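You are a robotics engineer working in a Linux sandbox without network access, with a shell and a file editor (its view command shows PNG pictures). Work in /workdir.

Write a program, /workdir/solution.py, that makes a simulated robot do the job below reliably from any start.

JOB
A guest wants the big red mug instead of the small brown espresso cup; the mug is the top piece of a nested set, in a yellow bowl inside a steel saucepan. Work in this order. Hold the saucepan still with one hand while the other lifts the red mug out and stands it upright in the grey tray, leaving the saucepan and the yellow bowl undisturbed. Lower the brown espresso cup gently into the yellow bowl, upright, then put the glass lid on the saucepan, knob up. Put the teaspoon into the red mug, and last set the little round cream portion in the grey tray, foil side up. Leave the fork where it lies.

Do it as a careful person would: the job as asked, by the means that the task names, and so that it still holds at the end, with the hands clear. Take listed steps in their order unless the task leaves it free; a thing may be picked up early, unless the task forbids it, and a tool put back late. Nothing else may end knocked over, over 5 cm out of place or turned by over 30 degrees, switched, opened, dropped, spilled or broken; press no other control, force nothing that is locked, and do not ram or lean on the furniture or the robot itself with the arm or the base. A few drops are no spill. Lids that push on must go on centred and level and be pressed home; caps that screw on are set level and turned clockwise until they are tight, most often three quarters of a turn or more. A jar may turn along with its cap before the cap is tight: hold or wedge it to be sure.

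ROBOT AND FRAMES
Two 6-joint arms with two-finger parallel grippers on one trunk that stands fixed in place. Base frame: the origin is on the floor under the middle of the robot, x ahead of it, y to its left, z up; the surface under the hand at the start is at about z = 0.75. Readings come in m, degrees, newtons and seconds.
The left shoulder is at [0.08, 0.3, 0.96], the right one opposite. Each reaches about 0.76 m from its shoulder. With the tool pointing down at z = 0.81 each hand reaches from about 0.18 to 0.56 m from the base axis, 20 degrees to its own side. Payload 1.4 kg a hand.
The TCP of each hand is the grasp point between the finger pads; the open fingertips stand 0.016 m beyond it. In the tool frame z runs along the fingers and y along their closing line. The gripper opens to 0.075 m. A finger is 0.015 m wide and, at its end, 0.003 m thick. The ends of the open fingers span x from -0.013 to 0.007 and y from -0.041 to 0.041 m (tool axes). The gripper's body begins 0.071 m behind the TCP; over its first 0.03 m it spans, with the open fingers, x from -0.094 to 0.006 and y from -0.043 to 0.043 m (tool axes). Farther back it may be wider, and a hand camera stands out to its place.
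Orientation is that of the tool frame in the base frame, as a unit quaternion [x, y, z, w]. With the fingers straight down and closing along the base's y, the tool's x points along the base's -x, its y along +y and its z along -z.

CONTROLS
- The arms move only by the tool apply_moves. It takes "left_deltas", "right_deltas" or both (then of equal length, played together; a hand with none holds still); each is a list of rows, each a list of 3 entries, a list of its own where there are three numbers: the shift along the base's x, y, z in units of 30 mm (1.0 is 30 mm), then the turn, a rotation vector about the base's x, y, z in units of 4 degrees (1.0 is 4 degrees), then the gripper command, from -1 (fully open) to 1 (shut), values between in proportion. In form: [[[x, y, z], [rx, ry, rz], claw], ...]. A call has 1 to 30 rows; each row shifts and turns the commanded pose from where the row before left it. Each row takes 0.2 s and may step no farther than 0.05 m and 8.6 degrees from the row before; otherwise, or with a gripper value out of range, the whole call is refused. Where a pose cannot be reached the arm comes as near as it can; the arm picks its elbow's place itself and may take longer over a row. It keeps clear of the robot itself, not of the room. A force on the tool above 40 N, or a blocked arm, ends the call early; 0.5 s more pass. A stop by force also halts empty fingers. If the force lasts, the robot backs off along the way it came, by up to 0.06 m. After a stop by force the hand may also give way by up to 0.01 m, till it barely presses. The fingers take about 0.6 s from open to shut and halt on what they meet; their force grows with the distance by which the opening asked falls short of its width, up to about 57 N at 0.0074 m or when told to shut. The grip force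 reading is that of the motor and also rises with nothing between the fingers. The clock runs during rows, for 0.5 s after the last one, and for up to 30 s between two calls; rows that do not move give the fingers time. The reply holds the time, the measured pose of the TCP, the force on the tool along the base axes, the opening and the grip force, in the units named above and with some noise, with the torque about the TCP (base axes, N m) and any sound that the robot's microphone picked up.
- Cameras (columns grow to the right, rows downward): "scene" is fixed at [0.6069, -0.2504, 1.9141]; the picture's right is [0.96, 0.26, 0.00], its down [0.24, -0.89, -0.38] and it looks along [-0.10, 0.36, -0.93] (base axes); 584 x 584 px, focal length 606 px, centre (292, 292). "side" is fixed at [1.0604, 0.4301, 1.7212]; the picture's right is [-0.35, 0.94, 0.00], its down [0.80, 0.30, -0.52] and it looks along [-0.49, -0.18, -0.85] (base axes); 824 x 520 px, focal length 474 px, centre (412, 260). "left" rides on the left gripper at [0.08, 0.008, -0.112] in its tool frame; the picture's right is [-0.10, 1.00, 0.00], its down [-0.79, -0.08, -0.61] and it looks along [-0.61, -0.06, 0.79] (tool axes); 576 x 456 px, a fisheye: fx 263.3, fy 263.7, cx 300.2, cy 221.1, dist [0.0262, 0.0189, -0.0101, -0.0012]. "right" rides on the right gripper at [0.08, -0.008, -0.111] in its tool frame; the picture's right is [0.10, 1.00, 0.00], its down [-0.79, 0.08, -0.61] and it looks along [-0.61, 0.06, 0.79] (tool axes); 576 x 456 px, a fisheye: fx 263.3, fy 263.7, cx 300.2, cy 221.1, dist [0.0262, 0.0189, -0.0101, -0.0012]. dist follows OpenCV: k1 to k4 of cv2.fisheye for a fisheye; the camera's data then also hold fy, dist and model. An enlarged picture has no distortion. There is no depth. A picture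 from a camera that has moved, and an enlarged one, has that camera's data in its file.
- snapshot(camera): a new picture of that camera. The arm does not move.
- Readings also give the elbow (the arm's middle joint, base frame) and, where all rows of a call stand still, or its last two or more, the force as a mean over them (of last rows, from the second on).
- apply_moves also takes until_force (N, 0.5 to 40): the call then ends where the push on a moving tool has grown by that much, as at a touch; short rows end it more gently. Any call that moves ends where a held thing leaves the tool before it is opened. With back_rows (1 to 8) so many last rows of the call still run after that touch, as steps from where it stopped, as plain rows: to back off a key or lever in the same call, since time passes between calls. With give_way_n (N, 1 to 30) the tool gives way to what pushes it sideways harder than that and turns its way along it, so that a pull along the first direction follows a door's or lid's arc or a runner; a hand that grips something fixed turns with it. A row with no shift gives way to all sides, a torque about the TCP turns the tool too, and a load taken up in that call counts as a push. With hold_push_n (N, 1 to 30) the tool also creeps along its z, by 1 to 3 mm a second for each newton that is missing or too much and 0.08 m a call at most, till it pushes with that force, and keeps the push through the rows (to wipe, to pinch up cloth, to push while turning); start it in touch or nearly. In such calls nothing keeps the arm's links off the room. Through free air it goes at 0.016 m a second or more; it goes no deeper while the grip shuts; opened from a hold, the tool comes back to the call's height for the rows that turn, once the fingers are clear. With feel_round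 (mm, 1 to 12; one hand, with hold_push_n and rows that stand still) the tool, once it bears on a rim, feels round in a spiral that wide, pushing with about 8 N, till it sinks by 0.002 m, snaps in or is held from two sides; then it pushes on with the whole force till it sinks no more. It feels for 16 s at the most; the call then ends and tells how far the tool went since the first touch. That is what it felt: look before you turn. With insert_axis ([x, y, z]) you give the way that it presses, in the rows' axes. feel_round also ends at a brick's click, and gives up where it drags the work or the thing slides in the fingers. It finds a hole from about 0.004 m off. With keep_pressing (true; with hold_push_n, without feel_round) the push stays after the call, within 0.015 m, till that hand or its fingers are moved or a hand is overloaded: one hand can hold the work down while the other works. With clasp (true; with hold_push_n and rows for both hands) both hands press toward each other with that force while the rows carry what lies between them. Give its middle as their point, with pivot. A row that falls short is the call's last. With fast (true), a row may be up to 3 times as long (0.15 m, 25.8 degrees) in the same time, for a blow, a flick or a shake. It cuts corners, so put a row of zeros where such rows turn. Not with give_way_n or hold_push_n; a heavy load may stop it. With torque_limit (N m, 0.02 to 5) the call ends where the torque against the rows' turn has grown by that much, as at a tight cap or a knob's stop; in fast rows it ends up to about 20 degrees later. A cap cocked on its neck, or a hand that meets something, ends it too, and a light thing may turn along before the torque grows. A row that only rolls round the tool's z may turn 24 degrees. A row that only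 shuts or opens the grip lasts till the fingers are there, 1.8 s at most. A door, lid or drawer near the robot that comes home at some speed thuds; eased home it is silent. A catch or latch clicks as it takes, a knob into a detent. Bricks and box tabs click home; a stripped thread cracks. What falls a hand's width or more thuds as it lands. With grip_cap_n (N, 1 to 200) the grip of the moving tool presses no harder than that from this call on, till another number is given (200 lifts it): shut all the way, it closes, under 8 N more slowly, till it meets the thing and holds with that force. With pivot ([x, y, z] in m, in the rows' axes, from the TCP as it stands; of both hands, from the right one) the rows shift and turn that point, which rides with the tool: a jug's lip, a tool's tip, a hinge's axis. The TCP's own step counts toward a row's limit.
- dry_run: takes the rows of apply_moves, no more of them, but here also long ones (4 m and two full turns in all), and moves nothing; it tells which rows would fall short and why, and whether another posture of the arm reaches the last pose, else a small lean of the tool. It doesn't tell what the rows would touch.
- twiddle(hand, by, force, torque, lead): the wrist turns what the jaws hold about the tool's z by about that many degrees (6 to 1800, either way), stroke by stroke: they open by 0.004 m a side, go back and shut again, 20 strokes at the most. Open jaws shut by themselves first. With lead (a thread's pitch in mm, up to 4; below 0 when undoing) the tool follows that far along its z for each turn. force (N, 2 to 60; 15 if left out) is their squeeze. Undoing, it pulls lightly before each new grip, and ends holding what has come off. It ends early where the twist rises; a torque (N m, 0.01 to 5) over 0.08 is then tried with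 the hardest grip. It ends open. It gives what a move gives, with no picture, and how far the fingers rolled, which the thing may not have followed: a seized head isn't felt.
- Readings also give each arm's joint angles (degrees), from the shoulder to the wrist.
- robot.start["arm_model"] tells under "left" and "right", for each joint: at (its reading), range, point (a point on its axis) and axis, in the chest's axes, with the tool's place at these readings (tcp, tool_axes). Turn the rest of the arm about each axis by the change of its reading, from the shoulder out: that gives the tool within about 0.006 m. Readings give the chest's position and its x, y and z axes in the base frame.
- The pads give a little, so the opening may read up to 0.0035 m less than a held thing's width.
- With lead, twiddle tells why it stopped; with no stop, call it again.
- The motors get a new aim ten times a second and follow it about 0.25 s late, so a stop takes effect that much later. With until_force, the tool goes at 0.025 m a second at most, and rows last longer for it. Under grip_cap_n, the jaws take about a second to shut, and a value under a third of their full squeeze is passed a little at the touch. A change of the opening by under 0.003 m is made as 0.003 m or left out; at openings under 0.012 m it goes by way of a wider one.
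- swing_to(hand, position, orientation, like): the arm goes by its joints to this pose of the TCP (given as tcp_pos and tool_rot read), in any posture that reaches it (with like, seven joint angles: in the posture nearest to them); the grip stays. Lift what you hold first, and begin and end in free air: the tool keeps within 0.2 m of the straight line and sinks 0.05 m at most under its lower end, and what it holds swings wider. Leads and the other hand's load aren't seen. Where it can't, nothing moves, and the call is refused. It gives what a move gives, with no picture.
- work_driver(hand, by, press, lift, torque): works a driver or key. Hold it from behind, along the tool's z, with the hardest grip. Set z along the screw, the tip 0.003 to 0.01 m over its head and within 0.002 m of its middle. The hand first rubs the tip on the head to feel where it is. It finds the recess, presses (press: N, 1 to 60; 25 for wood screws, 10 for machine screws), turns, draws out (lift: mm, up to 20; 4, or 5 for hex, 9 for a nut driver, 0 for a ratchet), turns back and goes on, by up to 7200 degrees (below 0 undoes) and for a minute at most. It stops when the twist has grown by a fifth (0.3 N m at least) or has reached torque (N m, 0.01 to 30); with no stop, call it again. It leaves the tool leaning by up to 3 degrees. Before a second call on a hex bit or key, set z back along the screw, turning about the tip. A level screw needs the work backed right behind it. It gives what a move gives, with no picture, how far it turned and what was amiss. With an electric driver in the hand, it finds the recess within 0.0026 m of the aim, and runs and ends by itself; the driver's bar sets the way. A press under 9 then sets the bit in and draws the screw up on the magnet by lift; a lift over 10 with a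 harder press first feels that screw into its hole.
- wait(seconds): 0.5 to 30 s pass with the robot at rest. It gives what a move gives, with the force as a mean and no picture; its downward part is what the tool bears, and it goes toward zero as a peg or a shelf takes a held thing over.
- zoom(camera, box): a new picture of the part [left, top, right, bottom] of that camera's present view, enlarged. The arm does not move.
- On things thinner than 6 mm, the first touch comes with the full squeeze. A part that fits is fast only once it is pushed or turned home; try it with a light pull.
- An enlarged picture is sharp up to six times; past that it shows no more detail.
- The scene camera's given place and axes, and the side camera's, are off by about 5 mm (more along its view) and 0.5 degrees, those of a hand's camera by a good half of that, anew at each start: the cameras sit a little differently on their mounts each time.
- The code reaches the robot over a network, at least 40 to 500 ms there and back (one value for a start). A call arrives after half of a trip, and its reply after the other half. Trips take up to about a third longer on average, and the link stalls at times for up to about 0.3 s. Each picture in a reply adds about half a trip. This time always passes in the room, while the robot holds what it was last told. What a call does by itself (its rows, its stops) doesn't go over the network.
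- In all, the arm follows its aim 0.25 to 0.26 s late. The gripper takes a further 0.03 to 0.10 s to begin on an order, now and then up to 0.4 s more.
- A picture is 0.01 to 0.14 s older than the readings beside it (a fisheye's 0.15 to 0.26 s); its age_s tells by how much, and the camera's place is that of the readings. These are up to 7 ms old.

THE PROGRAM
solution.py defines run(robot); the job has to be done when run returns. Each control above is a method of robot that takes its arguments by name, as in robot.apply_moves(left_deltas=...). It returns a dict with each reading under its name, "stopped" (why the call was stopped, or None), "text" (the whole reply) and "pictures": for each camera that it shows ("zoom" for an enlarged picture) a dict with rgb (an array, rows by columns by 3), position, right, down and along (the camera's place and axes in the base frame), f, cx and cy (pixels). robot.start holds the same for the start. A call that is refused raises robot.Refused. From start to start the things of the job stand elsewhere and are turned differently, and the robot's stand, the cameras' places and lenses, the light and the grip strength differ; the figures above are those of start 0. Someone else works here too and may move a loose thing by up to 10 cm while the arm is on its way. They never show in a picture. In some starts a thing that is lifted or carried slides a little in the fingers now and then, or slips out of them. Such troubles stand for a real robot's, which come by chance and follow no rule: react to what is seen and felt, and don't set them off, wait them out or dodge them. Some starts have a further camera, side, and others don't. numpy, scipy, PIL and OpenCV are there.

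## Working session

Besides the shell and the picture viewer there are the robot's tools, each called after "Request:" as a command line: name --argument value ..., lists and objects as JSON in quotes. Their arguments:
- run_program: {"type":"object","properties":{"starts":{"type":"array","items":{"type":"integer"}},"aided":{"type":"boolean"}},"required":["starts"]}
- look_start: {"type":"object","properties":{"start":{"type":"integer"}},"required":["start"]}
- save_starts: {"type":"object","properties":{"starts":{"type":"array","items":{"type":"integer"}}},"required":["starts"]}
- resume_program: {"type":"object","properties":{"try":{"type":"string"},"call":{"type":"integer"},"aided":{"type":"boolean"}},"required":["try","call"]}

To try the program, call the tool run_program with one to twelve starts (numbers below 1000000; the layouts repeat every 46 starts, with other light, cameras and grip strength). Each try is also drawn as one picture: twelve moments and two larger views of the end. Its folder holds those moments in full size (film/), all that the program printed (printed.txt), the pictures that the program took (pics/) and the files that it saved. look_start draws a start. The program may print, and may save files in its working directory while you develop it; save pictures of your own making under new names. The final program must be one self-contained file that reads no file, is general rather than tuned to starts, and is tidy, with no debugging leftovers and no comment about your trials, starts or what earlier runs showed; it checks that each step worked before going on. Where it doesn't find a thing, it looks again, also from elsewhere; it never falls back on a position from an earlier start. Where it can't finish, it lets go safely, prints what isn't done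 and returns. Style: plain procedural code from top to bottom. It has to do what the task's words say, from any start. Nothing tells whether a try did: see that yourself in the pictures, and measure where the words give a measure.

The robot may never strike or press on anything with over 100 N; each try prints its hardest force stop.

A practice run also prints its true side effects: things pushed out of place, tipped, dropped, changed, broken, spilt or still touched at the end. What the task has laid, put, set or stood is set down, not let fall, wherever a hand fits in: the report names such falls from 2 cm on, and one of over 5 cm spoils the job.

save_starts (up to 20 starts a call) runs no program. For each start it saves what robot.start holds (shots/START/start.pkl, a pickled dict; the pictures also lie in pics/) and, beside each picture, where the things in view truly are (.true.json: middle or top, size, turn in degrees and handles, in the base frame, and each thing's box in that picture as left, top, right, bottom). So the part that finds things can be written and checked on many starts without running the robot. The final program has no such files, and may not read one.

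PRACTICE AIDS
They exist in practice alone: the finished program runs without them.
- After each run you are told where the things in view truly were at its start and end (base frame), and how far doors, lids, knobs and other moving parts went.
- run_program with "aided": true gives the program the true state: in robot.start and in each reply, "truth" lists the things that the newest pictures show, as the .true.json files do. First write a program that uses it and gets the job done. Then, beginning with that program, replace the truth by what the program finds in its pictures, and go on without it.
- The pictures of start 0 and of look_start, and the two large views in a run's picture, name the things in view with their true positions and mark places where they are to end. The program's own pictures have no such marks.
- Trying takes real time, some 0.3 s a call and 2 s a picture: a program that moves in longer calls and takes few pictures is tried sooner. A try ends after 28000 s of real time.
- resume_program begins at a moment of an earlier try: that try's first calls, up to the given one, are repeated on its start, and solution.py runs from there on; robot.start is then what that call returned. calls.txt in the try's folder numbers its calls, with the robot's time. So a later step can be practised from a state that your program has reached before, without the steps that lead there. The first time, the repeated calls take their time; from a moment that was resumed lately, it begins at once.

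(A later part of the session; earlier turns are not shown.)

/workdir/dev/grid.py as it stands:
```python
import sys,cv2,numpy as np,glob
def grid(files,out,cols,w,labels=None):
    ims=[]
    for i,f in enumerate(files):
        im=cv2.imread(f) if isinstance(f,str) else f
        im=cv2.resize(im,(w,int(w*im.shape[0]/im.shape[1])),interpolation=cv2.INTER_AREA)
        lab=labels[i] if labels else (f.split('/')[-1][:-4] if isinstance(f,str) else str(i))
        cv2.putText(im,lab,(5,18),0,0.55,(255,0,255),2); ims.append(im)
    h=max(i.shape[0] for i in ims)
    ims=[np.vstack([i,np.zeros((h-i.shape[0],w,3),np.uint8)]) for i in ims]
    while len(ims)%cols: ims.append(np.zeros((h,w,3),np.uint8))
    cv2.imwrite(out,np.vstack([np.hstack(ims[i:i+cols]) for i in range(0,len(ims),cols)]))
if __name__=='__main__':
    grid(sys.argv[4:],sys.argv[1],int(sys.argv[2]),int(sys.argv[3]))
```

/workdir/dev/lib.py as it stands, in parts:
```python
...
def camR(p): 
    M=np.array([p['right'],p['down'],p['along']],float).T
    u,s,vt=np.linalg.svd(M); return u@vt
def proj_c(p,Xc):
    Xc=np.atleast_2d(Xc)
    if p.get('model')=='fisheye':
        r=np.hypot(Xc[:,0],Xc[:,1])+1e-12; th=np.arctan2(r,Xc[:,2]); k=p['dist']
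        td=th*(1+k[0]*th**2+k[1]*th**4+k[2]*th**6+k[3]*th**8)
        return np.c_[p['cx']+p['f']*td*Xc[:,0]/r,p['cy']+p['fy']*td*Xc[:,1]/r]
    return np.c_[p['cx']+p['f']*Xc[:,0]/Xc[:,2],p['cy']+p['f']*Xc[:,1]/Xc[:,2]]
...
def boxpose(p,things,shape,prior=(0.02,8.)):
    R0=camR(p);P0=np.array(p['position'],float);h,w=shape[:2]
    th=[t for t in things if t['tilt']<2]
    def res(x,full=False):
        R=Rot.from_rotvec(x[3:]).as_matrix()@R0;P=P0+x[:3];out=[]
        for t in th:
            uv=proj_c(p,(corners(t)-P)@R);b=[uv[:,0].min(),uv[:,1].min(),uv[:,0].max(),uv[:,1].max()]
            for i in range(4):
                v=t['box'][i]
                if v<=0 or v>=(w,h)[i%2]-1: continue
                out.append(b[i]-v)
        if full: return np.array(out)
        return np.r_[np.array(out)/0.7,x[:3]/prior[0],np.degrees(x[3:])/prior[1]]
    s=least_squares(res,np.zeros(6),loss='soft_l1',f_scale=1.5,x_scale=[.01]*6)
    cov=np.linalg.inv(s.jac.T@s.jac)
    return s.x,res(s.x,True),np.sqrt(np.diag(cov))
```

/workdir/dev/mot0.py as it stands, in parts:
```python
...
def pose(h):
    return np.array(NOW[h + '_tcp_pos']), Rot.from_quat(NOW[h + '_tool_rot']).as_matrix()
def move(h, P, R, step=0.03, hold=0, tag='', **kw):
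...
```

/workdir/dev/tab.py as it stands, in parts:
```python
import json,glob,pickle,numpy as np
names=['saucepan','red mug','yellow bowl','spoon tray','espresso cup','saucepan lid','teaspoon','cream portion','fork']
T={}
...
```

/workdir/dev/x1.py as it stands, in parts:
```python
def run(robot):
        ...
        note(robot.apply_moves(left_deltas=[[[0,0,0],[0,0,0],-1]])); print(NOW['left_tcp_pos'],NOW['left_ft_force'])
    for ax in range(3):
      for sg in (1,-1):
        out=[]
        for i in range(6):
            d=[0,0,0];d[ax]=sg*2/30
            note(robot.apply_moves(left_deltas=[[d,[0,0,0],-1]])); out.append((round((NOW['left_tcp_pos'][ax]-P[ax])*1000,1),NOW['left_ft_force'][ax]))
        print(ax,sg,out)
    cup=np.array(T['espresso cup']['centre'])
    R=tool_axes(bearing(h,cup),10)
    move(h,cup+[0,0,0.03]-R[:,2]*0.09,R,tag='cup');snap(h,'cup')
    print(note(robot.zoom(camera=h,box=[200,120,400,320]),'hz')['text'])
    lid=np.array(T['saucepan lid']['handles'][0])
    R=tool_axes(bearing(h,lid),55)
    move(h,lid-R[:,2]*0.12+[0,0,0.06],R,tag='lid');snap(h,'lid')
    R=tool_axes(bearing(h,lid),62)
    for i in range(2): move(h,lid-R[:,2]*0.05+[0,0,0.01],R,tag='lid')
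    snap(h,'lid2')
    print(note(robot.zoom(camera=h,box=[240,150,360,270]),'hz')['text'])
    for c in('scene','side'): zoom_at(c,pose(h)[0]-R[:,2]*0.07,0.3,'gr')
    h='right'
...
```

View /workdir/dev/g1.png

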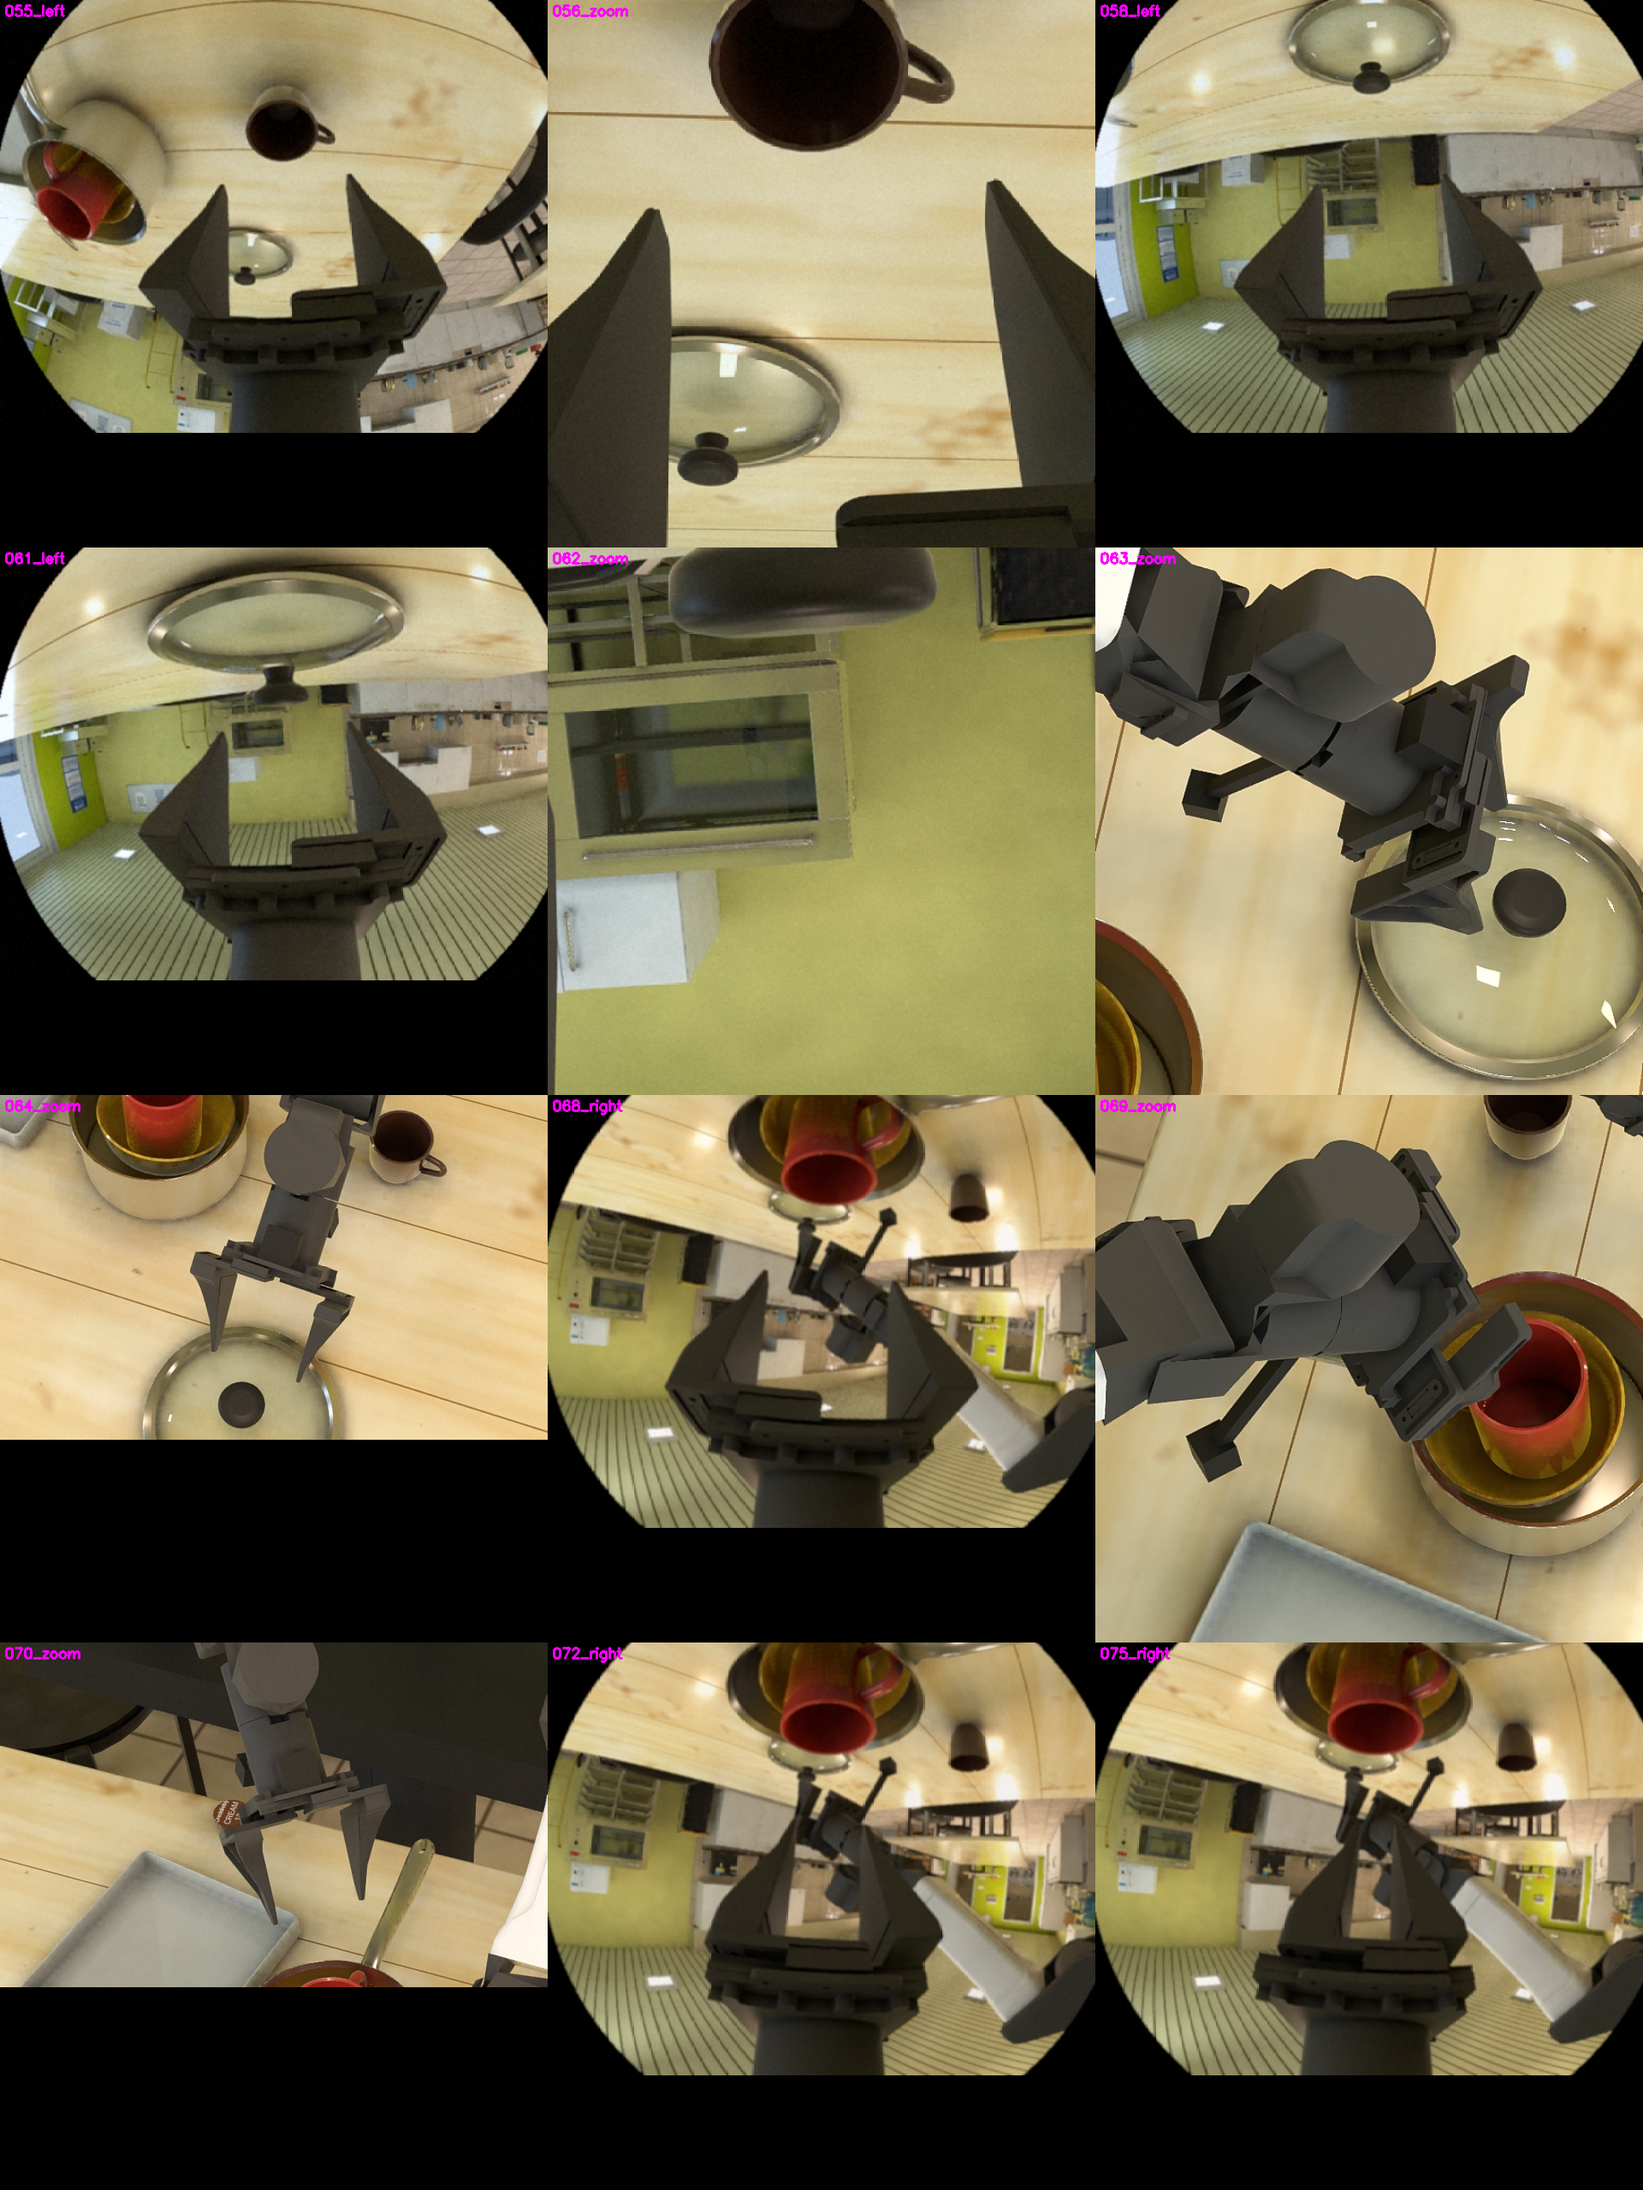

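```bash
cd /workdir; cat >> dev/lib.py <<'E'
def loadpic(path):
    p=json.load(open(path[:-4]+'.json'))
    for k in('position','right','down','along'): p[k]=np.array(p[k])
    p['rgb']=cv2.imread(path)[...,::-1].copy(); return p
def proj(p,X,e=np.zeros(6)):
    R=Rot.from_rotvec(e[3:]).as_matrix()@camR(p)
    return proj_c(p,(np.atleast_2d(X)-p['position']-e[:3])@R)
def circle(c,r,n=(0,0,1),N=72):
    n=np.array(n,float);n/=np.linalg.norm(n);a=np.cross([0,1,0],n);a/=np.linalg.norm(a);b=np.cross(n,a)
    t=np.arange(N)*2*np.pi/N
    return np.array(c)+r*(np.outer(np.cos(t),a)+np.outer(np.sin(t),b))
def rect(c,sx,sy,yaw,N=18):
    t=np.linspace(-.88,.88,N);o=np.ones(N)
    P=np.r_[np.c_[o,t],np.c_[-t,o],np.c_[-o,-t],np.c_[t,-o]]*[sx/2,sy/2]
    return Rot.from_euler('z',yaw,degrees=True).apply(np.c_[P,0*P[:,0]])+c
def normals(uv):
    t=np.roll(uv,-1,0)-np.roll(uv,1,0);n=np.c_[t[:,1],-t[:,0]];n/=np.linalg.norm(n,axis=1,keepdims=True)+1e-9
    if ((uv-uv.mean(0))*n).sum()<0:n=-n
    return n
def edges(img,uv,n,w,pol=0):
    s=np.arange(-w,w+.01,.5)
    M=(uv[:,None]+n[:,None]*s[None,:,None]-0.5).astype(np.float32)
    pr=cv2.remap(img,M[...,0],M[...,1],cv2.INTER_LINEAR,borderMode=cv2.BORDER_REPLICATE)
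    if pr.ndim==2: pr=pr[...,None]
    g=pr[:,2:]-pr[:,:-2]
    g=np.linalg.norm(g,axis=2) if pol==0 else pol*g.mean(2)
    i=g.argmax(1);k=np.arange(len(g));j=np.clip(i,1,g.shape[1]-2)
    a,b,c=g[k,j-1],g[k,j],g[k,j+1];off=np.clip(.5*(a-c)/(a-2*b+c-1e-9),-1,1)*.5
    h,wd=img.shape[:2]
    ok=(i==j)&(uv[:,0]>2)&(uv[:,1]>2)&(uv[:,0]<wd-2)&(uv[:,1]<h-2)
    return uv+n*(s[1:-1][j]+off)[:,None],ok,b
def draw(im,uv,col=(0,255,0),r=1):
    for u,v in uv:
        if abs(u)<5000 and abs(v)<5000: cv2.circle(im,(int((u-.5)*16),int((v-.5)*16)),int(r*16),col,-1,cv2.LINE_AA,4)
E
cat > dev/e3.py <<'E'
from lib import *
from grid import grid
np.set_printoptions(precision=4,suppress=True,linewidth=200)
D='../runs/004_start0/pics/'
names=['pan','mug','tray','bowl','cup','lid','spoon','cream','fork']
P={(c,n):loadpic(D+'%03d_zoom.png'%(2+9*k+i)) for k,c in enumerate(('scene','side')) for i,n in enumerate(names)}
cupc=np.array([.487,.373,.81])-.013*np.array([np.cos(np.radians(75)),np.sin(np.radians(75)),0])
def feats(g):
    return [('cup',circle(cupc,g[0]),1),('cream',circle([.263,-.12,.769],g[1]),1),('tray',rect([.478,-.097,.778],g[2],g[3],-98),0),
     ('lid',circle([.793,.309,g[4]],g[5]),0),('bowl',circle([.55,.13,g[6]],g[7]),0),('mug',circle(g[8:11],g[11],[g[12],0,1]),0),('lid',circle([.793,.309,g[13]],g[14]),1),
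     ('bowl',circle(g[15:18],g[18],[g[19],0,1]),0)]
g0=np.array([.031,.0205,.204,.225,.76,.09,.84,.089,.539,.13,.872,.039,-.12,.802,.02,.538,.13,.815,.068,-.21])
x=np.r_[np.zeros(12),g0]
for it,(w,use) in enumerate([(50,2),(30,2),(12,3),(8,3),(25,8),(12,8),(6,8),(4,8),(3,8)]):
    obs=[]
    for k,c in enumerate(('scene','side')):
        for fi,(n,X,pol) in enumerate(feats(x[12:])[:use]):
            p=P[c,n];img=cv2.GaussianBlur(p['rgb'].astype(np.float32),(0,0),1.)
            uv=proj(p,X,x[6*k:6*k+6]);nn=normals(uv);ww=w*(p['f']/5000 if it<3 else 1)
            e,ok,st=edges(img,uv,nn,ww,pol);obs.append((k,fi,p,e,nn,ok))
    def res(x):
        F=feats(x[12:])
        return np.concatenate([(((proj(p,F[fi][1],x[6*k:6*k+6])-e)*nn).sum(1)*ok) for k,fi,p,e,nn,ok in obs]+[x[:12]/np.tile([.007]*3+[.01]*3,2),(x[12:]-g0)/np.where(np.isin(np.arange(20),(12,19)),.1,.01 if it>3 else .0003)])
    x=least_squares(res,x,loss='soft_l1',f_scale=.5,x_scale=.001).x
print(x[:12]);print(x[12:])
ims=[]
for k,c in enumerate(('scene','side')):
  for n in('cup','tray','lid','bowl'):
    p=P[c,n];im=p['rgb'][...,::-1].copy()
    for m,X,_ in feats(x[12:]): draw(im,proj(p,X,x[6*k:6*k+6]))
    if k: im=im[:,152:-152]
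    ims.append(im)
grid(ims,'g1.png',4,480)
np.save('cal0.npy',x[:12])
E
cd dev; python3 e3.py
```

```text
[ 0.001  -0.0247 -0.0196  0.0184  0.0055 -0.0157  0.0041 -0.007   0.0093  0.0028  0.0013  0.0019]
[ 0.0321  0.0115  0.1974  0.2267  0.7547  0.0904  0.8437  0.0873  0.5413  0.1303  0.8765  0.0375 -0.0927  0.7977  0.0208  0.5388  0.1301  0.8172  0.0686 -0.1975]
```

View /workdir/dev/g1.png

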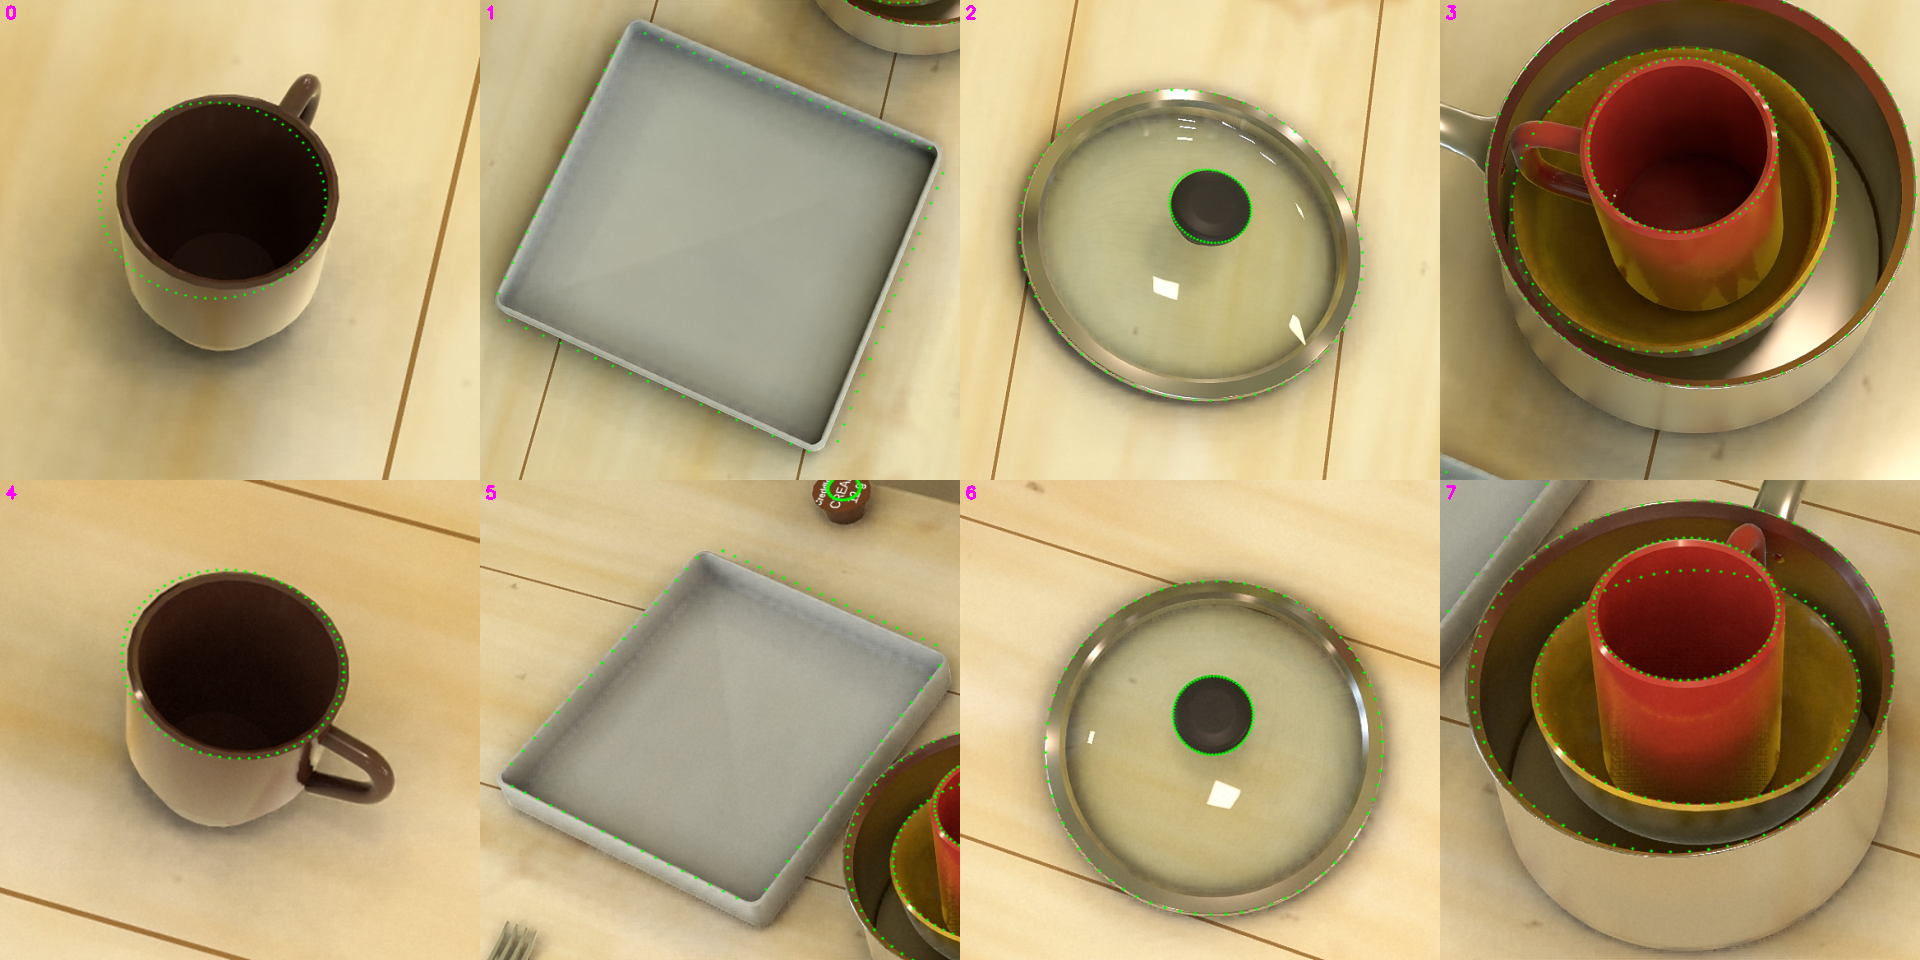

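```bash
cd /workdir/dev; python3 - <<'E'
s=open('e3.py').read()
s=s.replace("img=cv2.GaussianBlur(p['rgb'].astype(np.float32),(0,0),1.)","img=cv2.GaussianBlur((cv2.morphologyEx(p['rgb'],cv2.MORPH_OPEN,np.ones((15,15))) if n=='cream' else p['rgb']).astype(np.float32),(0,0),1.)\n            if n=='tray': img=img[...,0]-img[...,2]; pol=1")
s=s.replace("[(50,2),(30,2),(12,3),(8,3),(25,8),(12,8),(6,8),(4,8),(3,8)]","[(80,2),(50,2),(25,3),(8,3),(12,8),(8,8),(6,8),(4,8),(3,8)]")
s=s.replace("('cup','tray','lid','bowl')","('cup','cream','lid','bowl')")
open('e3.py','w').write(s)
E
python3 e3.py
```

```text
[-0.0075  0.0014  0.004  -0.0095 -0.0079 -0.0015  0.0066 -0.0052  0.0025 -0.0009  0.0063 -0.0002]
[ 0.0317  0.0207  0.203   0.2244  0.7576  0.0901  0.8435  0.0879  0.5408  0.1305  0.8761  0.0378 -0.1049  0.802   0.0207  0.5386  0.1296  0.8162  0.0691 -0.2244]
```

View /workdir/dev/g1.png

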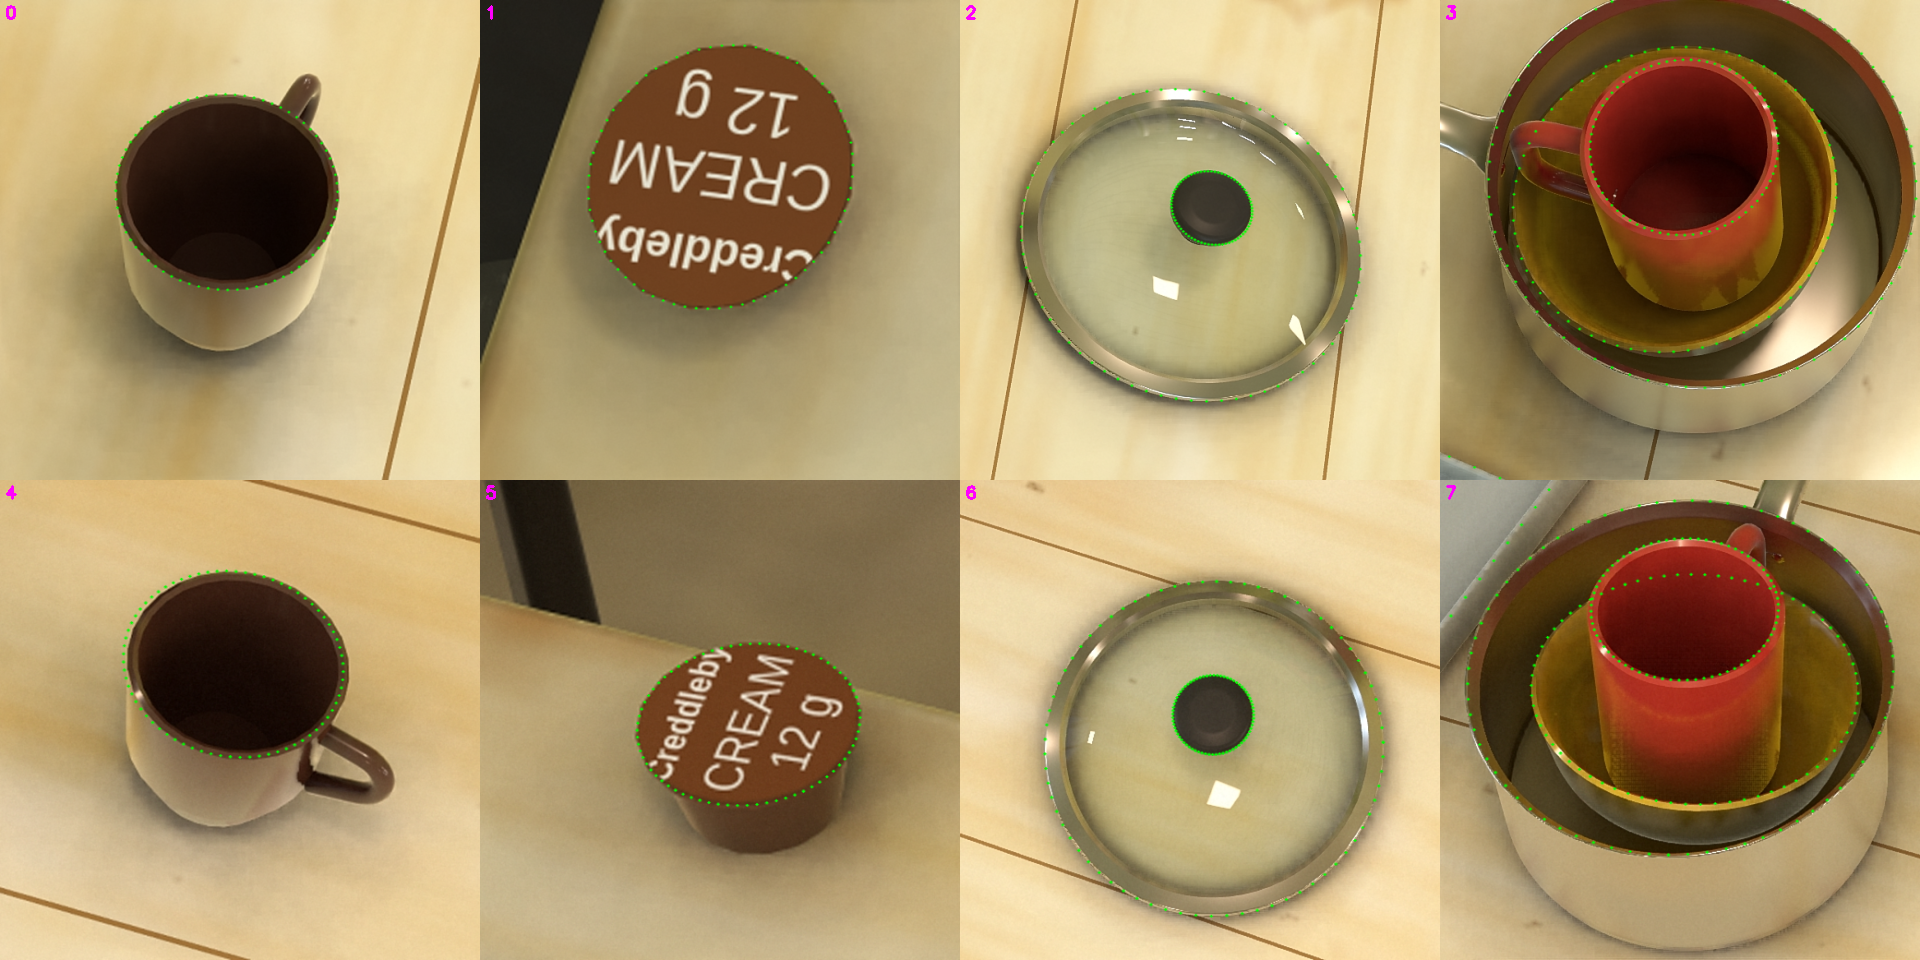

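```bash
cd /workdir/dev; cat > e4.py <<'E'
from lib import *
e=np.load('cal0.npy')
S=pickle.load(open('../shots/0/start.pkl','rb'))
res=0.002
xs=np.arange(0.1,1.3,res);ys=np.arange(-0.9,0.9,res)
X,Y=np.meshgrid(xs,ys,indexing='ij');G=np.c_[X.ravel(),Y.ravel(),0*X.ravel()+.75]
ims=[]
for k,c in enumerate(('scene','side')):
    p=S['pictures'][c];uv=(proj(p,G,e[6*k:6*k+6])-.5).reshape(*X.shape,2).astype(np.float32)
    o=cv2.remap(p['rgb'],uv[...,0],uv[...,1],cv2.INTER_LINEAR);ims.append(o[::-1,::-1,::-1])
    g=o.mean(2).astype(np.float32);d=cv2.GaussianBlur(g,(0,0),3)-g;pr=np.median(d[:,(ys>-.3)&(ys<.6)],1)
    print(c,[(round(xs[i]+res*.5*(pr[i-1]-pr[i+1])/(pr[i-1]-2*pr[i]+pr[i+1]),4),round(float(pr[i]),1)) for i in range(1,len(xs)-1) if pr[i]>5 and pr[i]>=max(pr[i-1],pr[i+1])])
cv2.imwrite('g1.png',np.hstack(ims))
E
python3 e4.py
```

```text
scene [(np.float64(0.1436), 26.1)]
side [(np.float64(0.1147), 10.5), (np.float64(0.1666), 18.6)]
```

View /workdir/dev/g1.png

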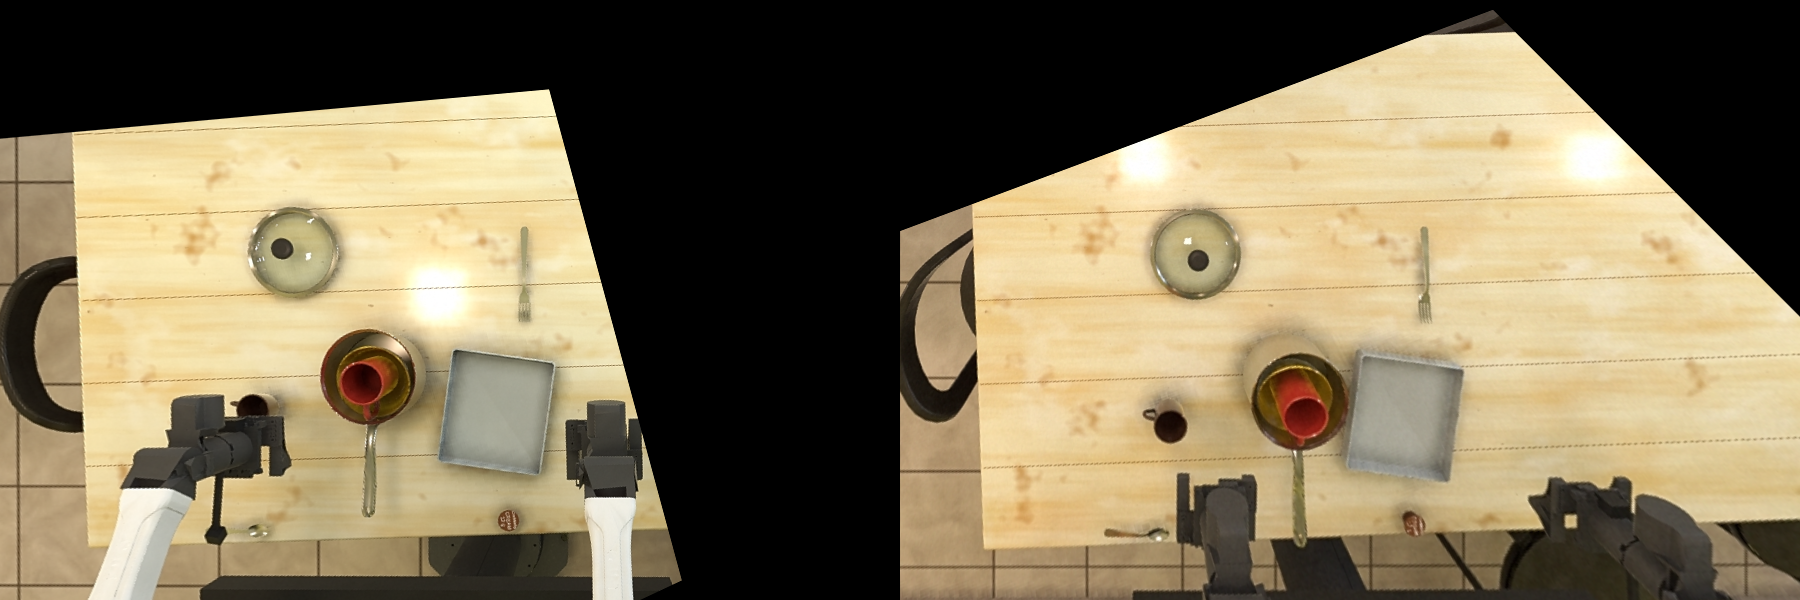

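```bash
cd /workdir/dev; cat > gt.py <<'E'
"""Dev only: true camera poses from pictures plus the true places of things."""
from lib import *
def ridge(rgb,s=2.5):
    g=np.log(rgb.astype(np.float32)[...,1:].mean(2)+10)
    cl=cv2.morphologyEx(g,cv2.MORPH_CLOSE,np.ones((5,5)))
    return np.clip(cl-g,0,.3)*(cl>np.log(100))
def ortho(p,e,z=.75,res=.002,img=None):
    xs=np.arange(0.1,1.3,res);ys=np.arange(-0.7,0.9,res)
    X,Y=np.meshgrid(xs,ys,indexing='ij');G=np.c_[X.ravel(),Y.ravel(),0*X.ravel()+z]
    uv=(proj(p,G,e)-.5).reshape(*X.shape,2).astype(np.float32)
    return cv2.remap(p['rgb'] if img is None else img,uv[...,0],uv[...,1],cv2.INTER_LINEAR),X,Y
def seams(p,e):
    r,X,Y=ortho(p,e,img=ridge(p['rgb']));m=r>.03;x,y,w=X[m],Y[m],np.minimum(r[m],.15);best=None
    for a in np.radians(np.arange(-15,15,.05)):
        h=np.bincount(((x*np.cos(a)+y*np.sin(a)+1)/.001).astype(int),w,3000);h=np.convolve(h,[1,2,3,2,1],'same');s=(h**4).sum()
        if best is None or s>best[0]:best=s,a,h
    _,a,h=best;ds=[]
    h=h-cv2.medianBlur(h.astype(np.float32)[:,None],5)[:,0]*0
    for i in range(10,2990):
        if h[i]==h[i-10:i+10].max() and h[i]>.4*h.max(): ds.append((np.arange(i-2,i+3)*h[i-2:i+3]).sum()/h[i-2:i+3].sum()*.001-1+.0005)
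    return a,np.array(ds)
def seampts(a,ds):
    t=np.arange(-.6,.7,.01);n=np.array([np.cos(a),np.sin(a),0]);u=np.array([-np.sin(a),np.cos(a),0])
    return np.concatenate([d*n+np.outer(t,u)+[0,0,.75] for d in ds]),u
def truthfeats(T):
    F=[]
    for t in T:
        c=np.array(t['centre']);u=np.array([np.cos(np.radians(t['yaw'])),np.sin(np.radians(t['yaw'])),0]);n=t['name']
        if n=='espresso cup':F.append((n,circle(c-.013*u+[0,0,.03],.031)))
        if n=='cream portion':F.append((n,circle(c+[0,0,.0095],.0205)))
        if n=='spoon tray':F.append((n,rect(c+[0,0,.014],.203,.224,t['yaw'])))
        if n=='saucepan lid':F+=[(n,circle(c+[0,0,-.0225],.09)),('knob',circle(c+[0,0,.023],.0205))]
        if n=='saucepan':F.append((n,circle(c-.083*u+[0,0,.043],.0885)))
        if n=='red mug':F.append((n,circle(c+([.0136,0,.0495] if t['tilt']>4 else -.0195*u+[0,0,.0475]),.0385,[-np.sin(np.radians(t['tilt'])),0,1])))
    return F
def fitcam(p,T,sm=None,e0=None,ws=(14,10,7,5,3,2,2),show=None):
    img=cv2.GaussianBlur(np.log(p['rgb'].astype(np.float32)+15),(0,0),.7);F=truthfeats(T);X=[f[1] for f in F]
    e=np.zeros(6) if e0 is None else e0.copy();fish=p.get('model')=='fisheye'
    R0=camR(p);h,w=img.shape[:2]
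    def vis(X,e):
        uv=proj(p,X,e);ok=(uv[:,0]>3)&(uv[:,1]>3)&(uv[:,0]<w-3)&(uv[:,1]<h-3)&((X-p['position'])@R0[:,2]>.02)
        if fish: ok&=~((uv[:,1]>180)&(np.abs(uv[:,0]-300)<175))&(np.hypot(uv[:,0]-p['cx'],uv[:,1]-p['cy'])<295)
        return ok
    if sm is not None:
        S,u=seampts(*sm);rg=ridge(p['rgb'])
        if e0 is None:
            S1=S[vis(S,e)&(np.linalg.norm(S-p['position'],axis=1)<.65)];rb=cv2.dilate(np.minimum(rg,.15),np.ones((3,3)));rb=cv2.GaussianBlur(rb,(0,0),1.);best=[]
            g=np.radians(np.arange(-8,8.1,.8));W=np.stack(np.meshgrid(g,g,g),-1).reshape(-1,3);Rs=Rot.from_rotvec(W).as_matrix()@R0
            for dx in(-.012,-.006,0,.006,.012):
              for dz in(-.008,0,.008):
                uv=proj_c(p,((S1-p['position']-[dx,0,dz])@Rs).reshape(-1,3)).reshape(len(W),-1,2).astype(np.float32)-.5
                sc=cv2.remap(rb,uv[...,0],uv[...,1],cv2.INTER_LINEAR).sum(1);i=sc.argmax();best.append((sc[i],np.r_[dx,0,dz,W[i]]))
            e=max(best,key=lambda b:b[0])[1]
    for ww in ws:
        obs=[]
        for x in X:
            uv=proj(p,x,e);n=normals(uv);q,ok,st=edges(img,uv,n,ww);ok&=vis(x,e);obs.append((x[ok],q[ok],n[ok],1.))
        if sm is not None:
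            uv=proj(p,S,e);t=proj(p,S+.002*u,e)-uv;n=np.c_[t[:,1],-t[:,0]];n/=np.linalg.norm(n,axis=1,keepdims=True)
            s=np.arange(-min(ww,4),min(ww,4)+.01,.25);M=(uv[:,None]+n[:,None]*s[None,:,None]-.5).astype(np.float32)
            pr=cv2.remap(cv2.GaussianBlur(rg,(0,0),.8),M[...,0],M[...,1],cv2.INTER_CUBIC);i=pr.argmax(1);ok=vis(S,e)&(pr.max(1)>.04)&(i>0)&(i<len(s)-1)&(np.linalg.norm(S-p['position'],axis=1)<.7)
            obs.append((S[ok],(uv+n*s[i][:,None])[ok],n[ok],2.))
        A,Q,N=[np.concatenate([o[k] for o in obs]) for k in range(3)];Wt=np.concatenate([np.full(len(o[0]),o[3]) for o in obs])
        e=least_squares(lambda e:np.r_[((proj(p,A,e)-Q)*N).sum(1)*Wt,e[:3]/.01,e[3:]/.07],e,loss='cauchy',f_scale=max(.7,ww/4),x_scale=.001).x
    if show is not None:
        im=p['rgb'][...,::-1].copy()
        for x in X: draw(im,proj(p,x[vis(x,e)],e),r=.6)
        if sm is not None: draw(im,proj(p,S[vis(S,e)],e),(255,0,0),r=.6)
        show.append(im)
    return e
def report(p,e,N,h):
    tcp=np.array(N[h+'_tcp_pos']);R=Rot.from_quat(N[h+'_tool_rot']).as_matrix()
    d=Rot.from_rotvec(e[3:]).apply(tcp-p['position'])+p['position']+e[:3]-tcp
    return '%s q%s cam%s tcp%s rot%s tool%s'%(h[0],np.round(np.array(N[h+'_joint angles'])[[0,1,3,4,5,6]]).astype(int),np.round(e[:3]*1e3,1),np.round(d*1e3,1),np.round(np.degrees(e[3:]),1),np.round(np.degrees(e[3:]@R),1))
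E
cat > e5.py <<'E'
from gt import *
from grid import grid
np.set_printoptions(suppress=True,linewidth=200)
L=pickle.load(open('../runs/005_start0/log.pkl','rb'))
T=L[0][1]['truth'];ims=[]
for c in('side','scene'):
    p=L[0][2][c];e=fitcam(p,T,ws=(8,6,4,3,2,2));sm=seams(p,e);print(c,e.round(4),np.degrees(sm[0]),sm[1])
for tag,N,P in L:
    for h in('left','right'):
        if P and h in P and tag!='w':
            e=fitcam(P[h],T,sm,show=ims);print(tag,report(P[h],e,N,h))
grid(ims,'g1.png',3,576)
E
python3 e5.py
```

```text
side [ 0.0139 -0.0004 -0.0051 -0.0055  0.0152  0.002 ] 2.100000000000243 [0.38940159 0.55740616 0.72448831 0.89127514 1.05722916]
scene [ 0.0039  0.0095  0.0075 -0.0163  0.0004  0.0006] 2.250000000000245 [0.39151819 0.55855275 0.72458614 0.89129018 1.05735017]
start l q[ 0 27 93 60 90  0] cam[-2.8  3.7  4.2] tcp[-2.5  1.4  4.6] rot[-1.3 -0.1  0.1] tool[ 1.3 -0.1 -0.1]
start r q[ 0 27 93 61 90  0] cam[-2.4 -3.7  0.8] tcp[ 2.5 -4.3  4.4] rot[-1.2 -2.6  1.2] tool[ 1.2 -2.6 -1.2]
cup l q[-9 34 78 58 90  0] cam[-10.7  -1.4  -0.5] tcp[-7.5 -4.1  2.7] rot[-1.1 -1.9 -0.4] tool[ 1.5 -1.7  0.2]
lid l q[-1 46 66 14 90  0] cam[-8.8  5.3 -1.6] tcp[-8.9  4.1 -3. ] rot[-0.6  0.6 -0.5] tool[ 0.7  0.6 -0.2]
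lid2 l q[-1 66 57 -5 90  0] cam[ 1.3 -5.9 -1.4] tcp[  2.8   2.5 -20.2] rot[0.5 7.9 3.6] tool[-3.4  7.9 -1.1]
mug r q[42 43 58 33 90  0] cam[-7.8  4.1 -3.3] tcp[-6.8  4.2  4. ] rot[ 0.6 -3.7 -0. ] tool[ 1.5 -3.2 -1.5]
```

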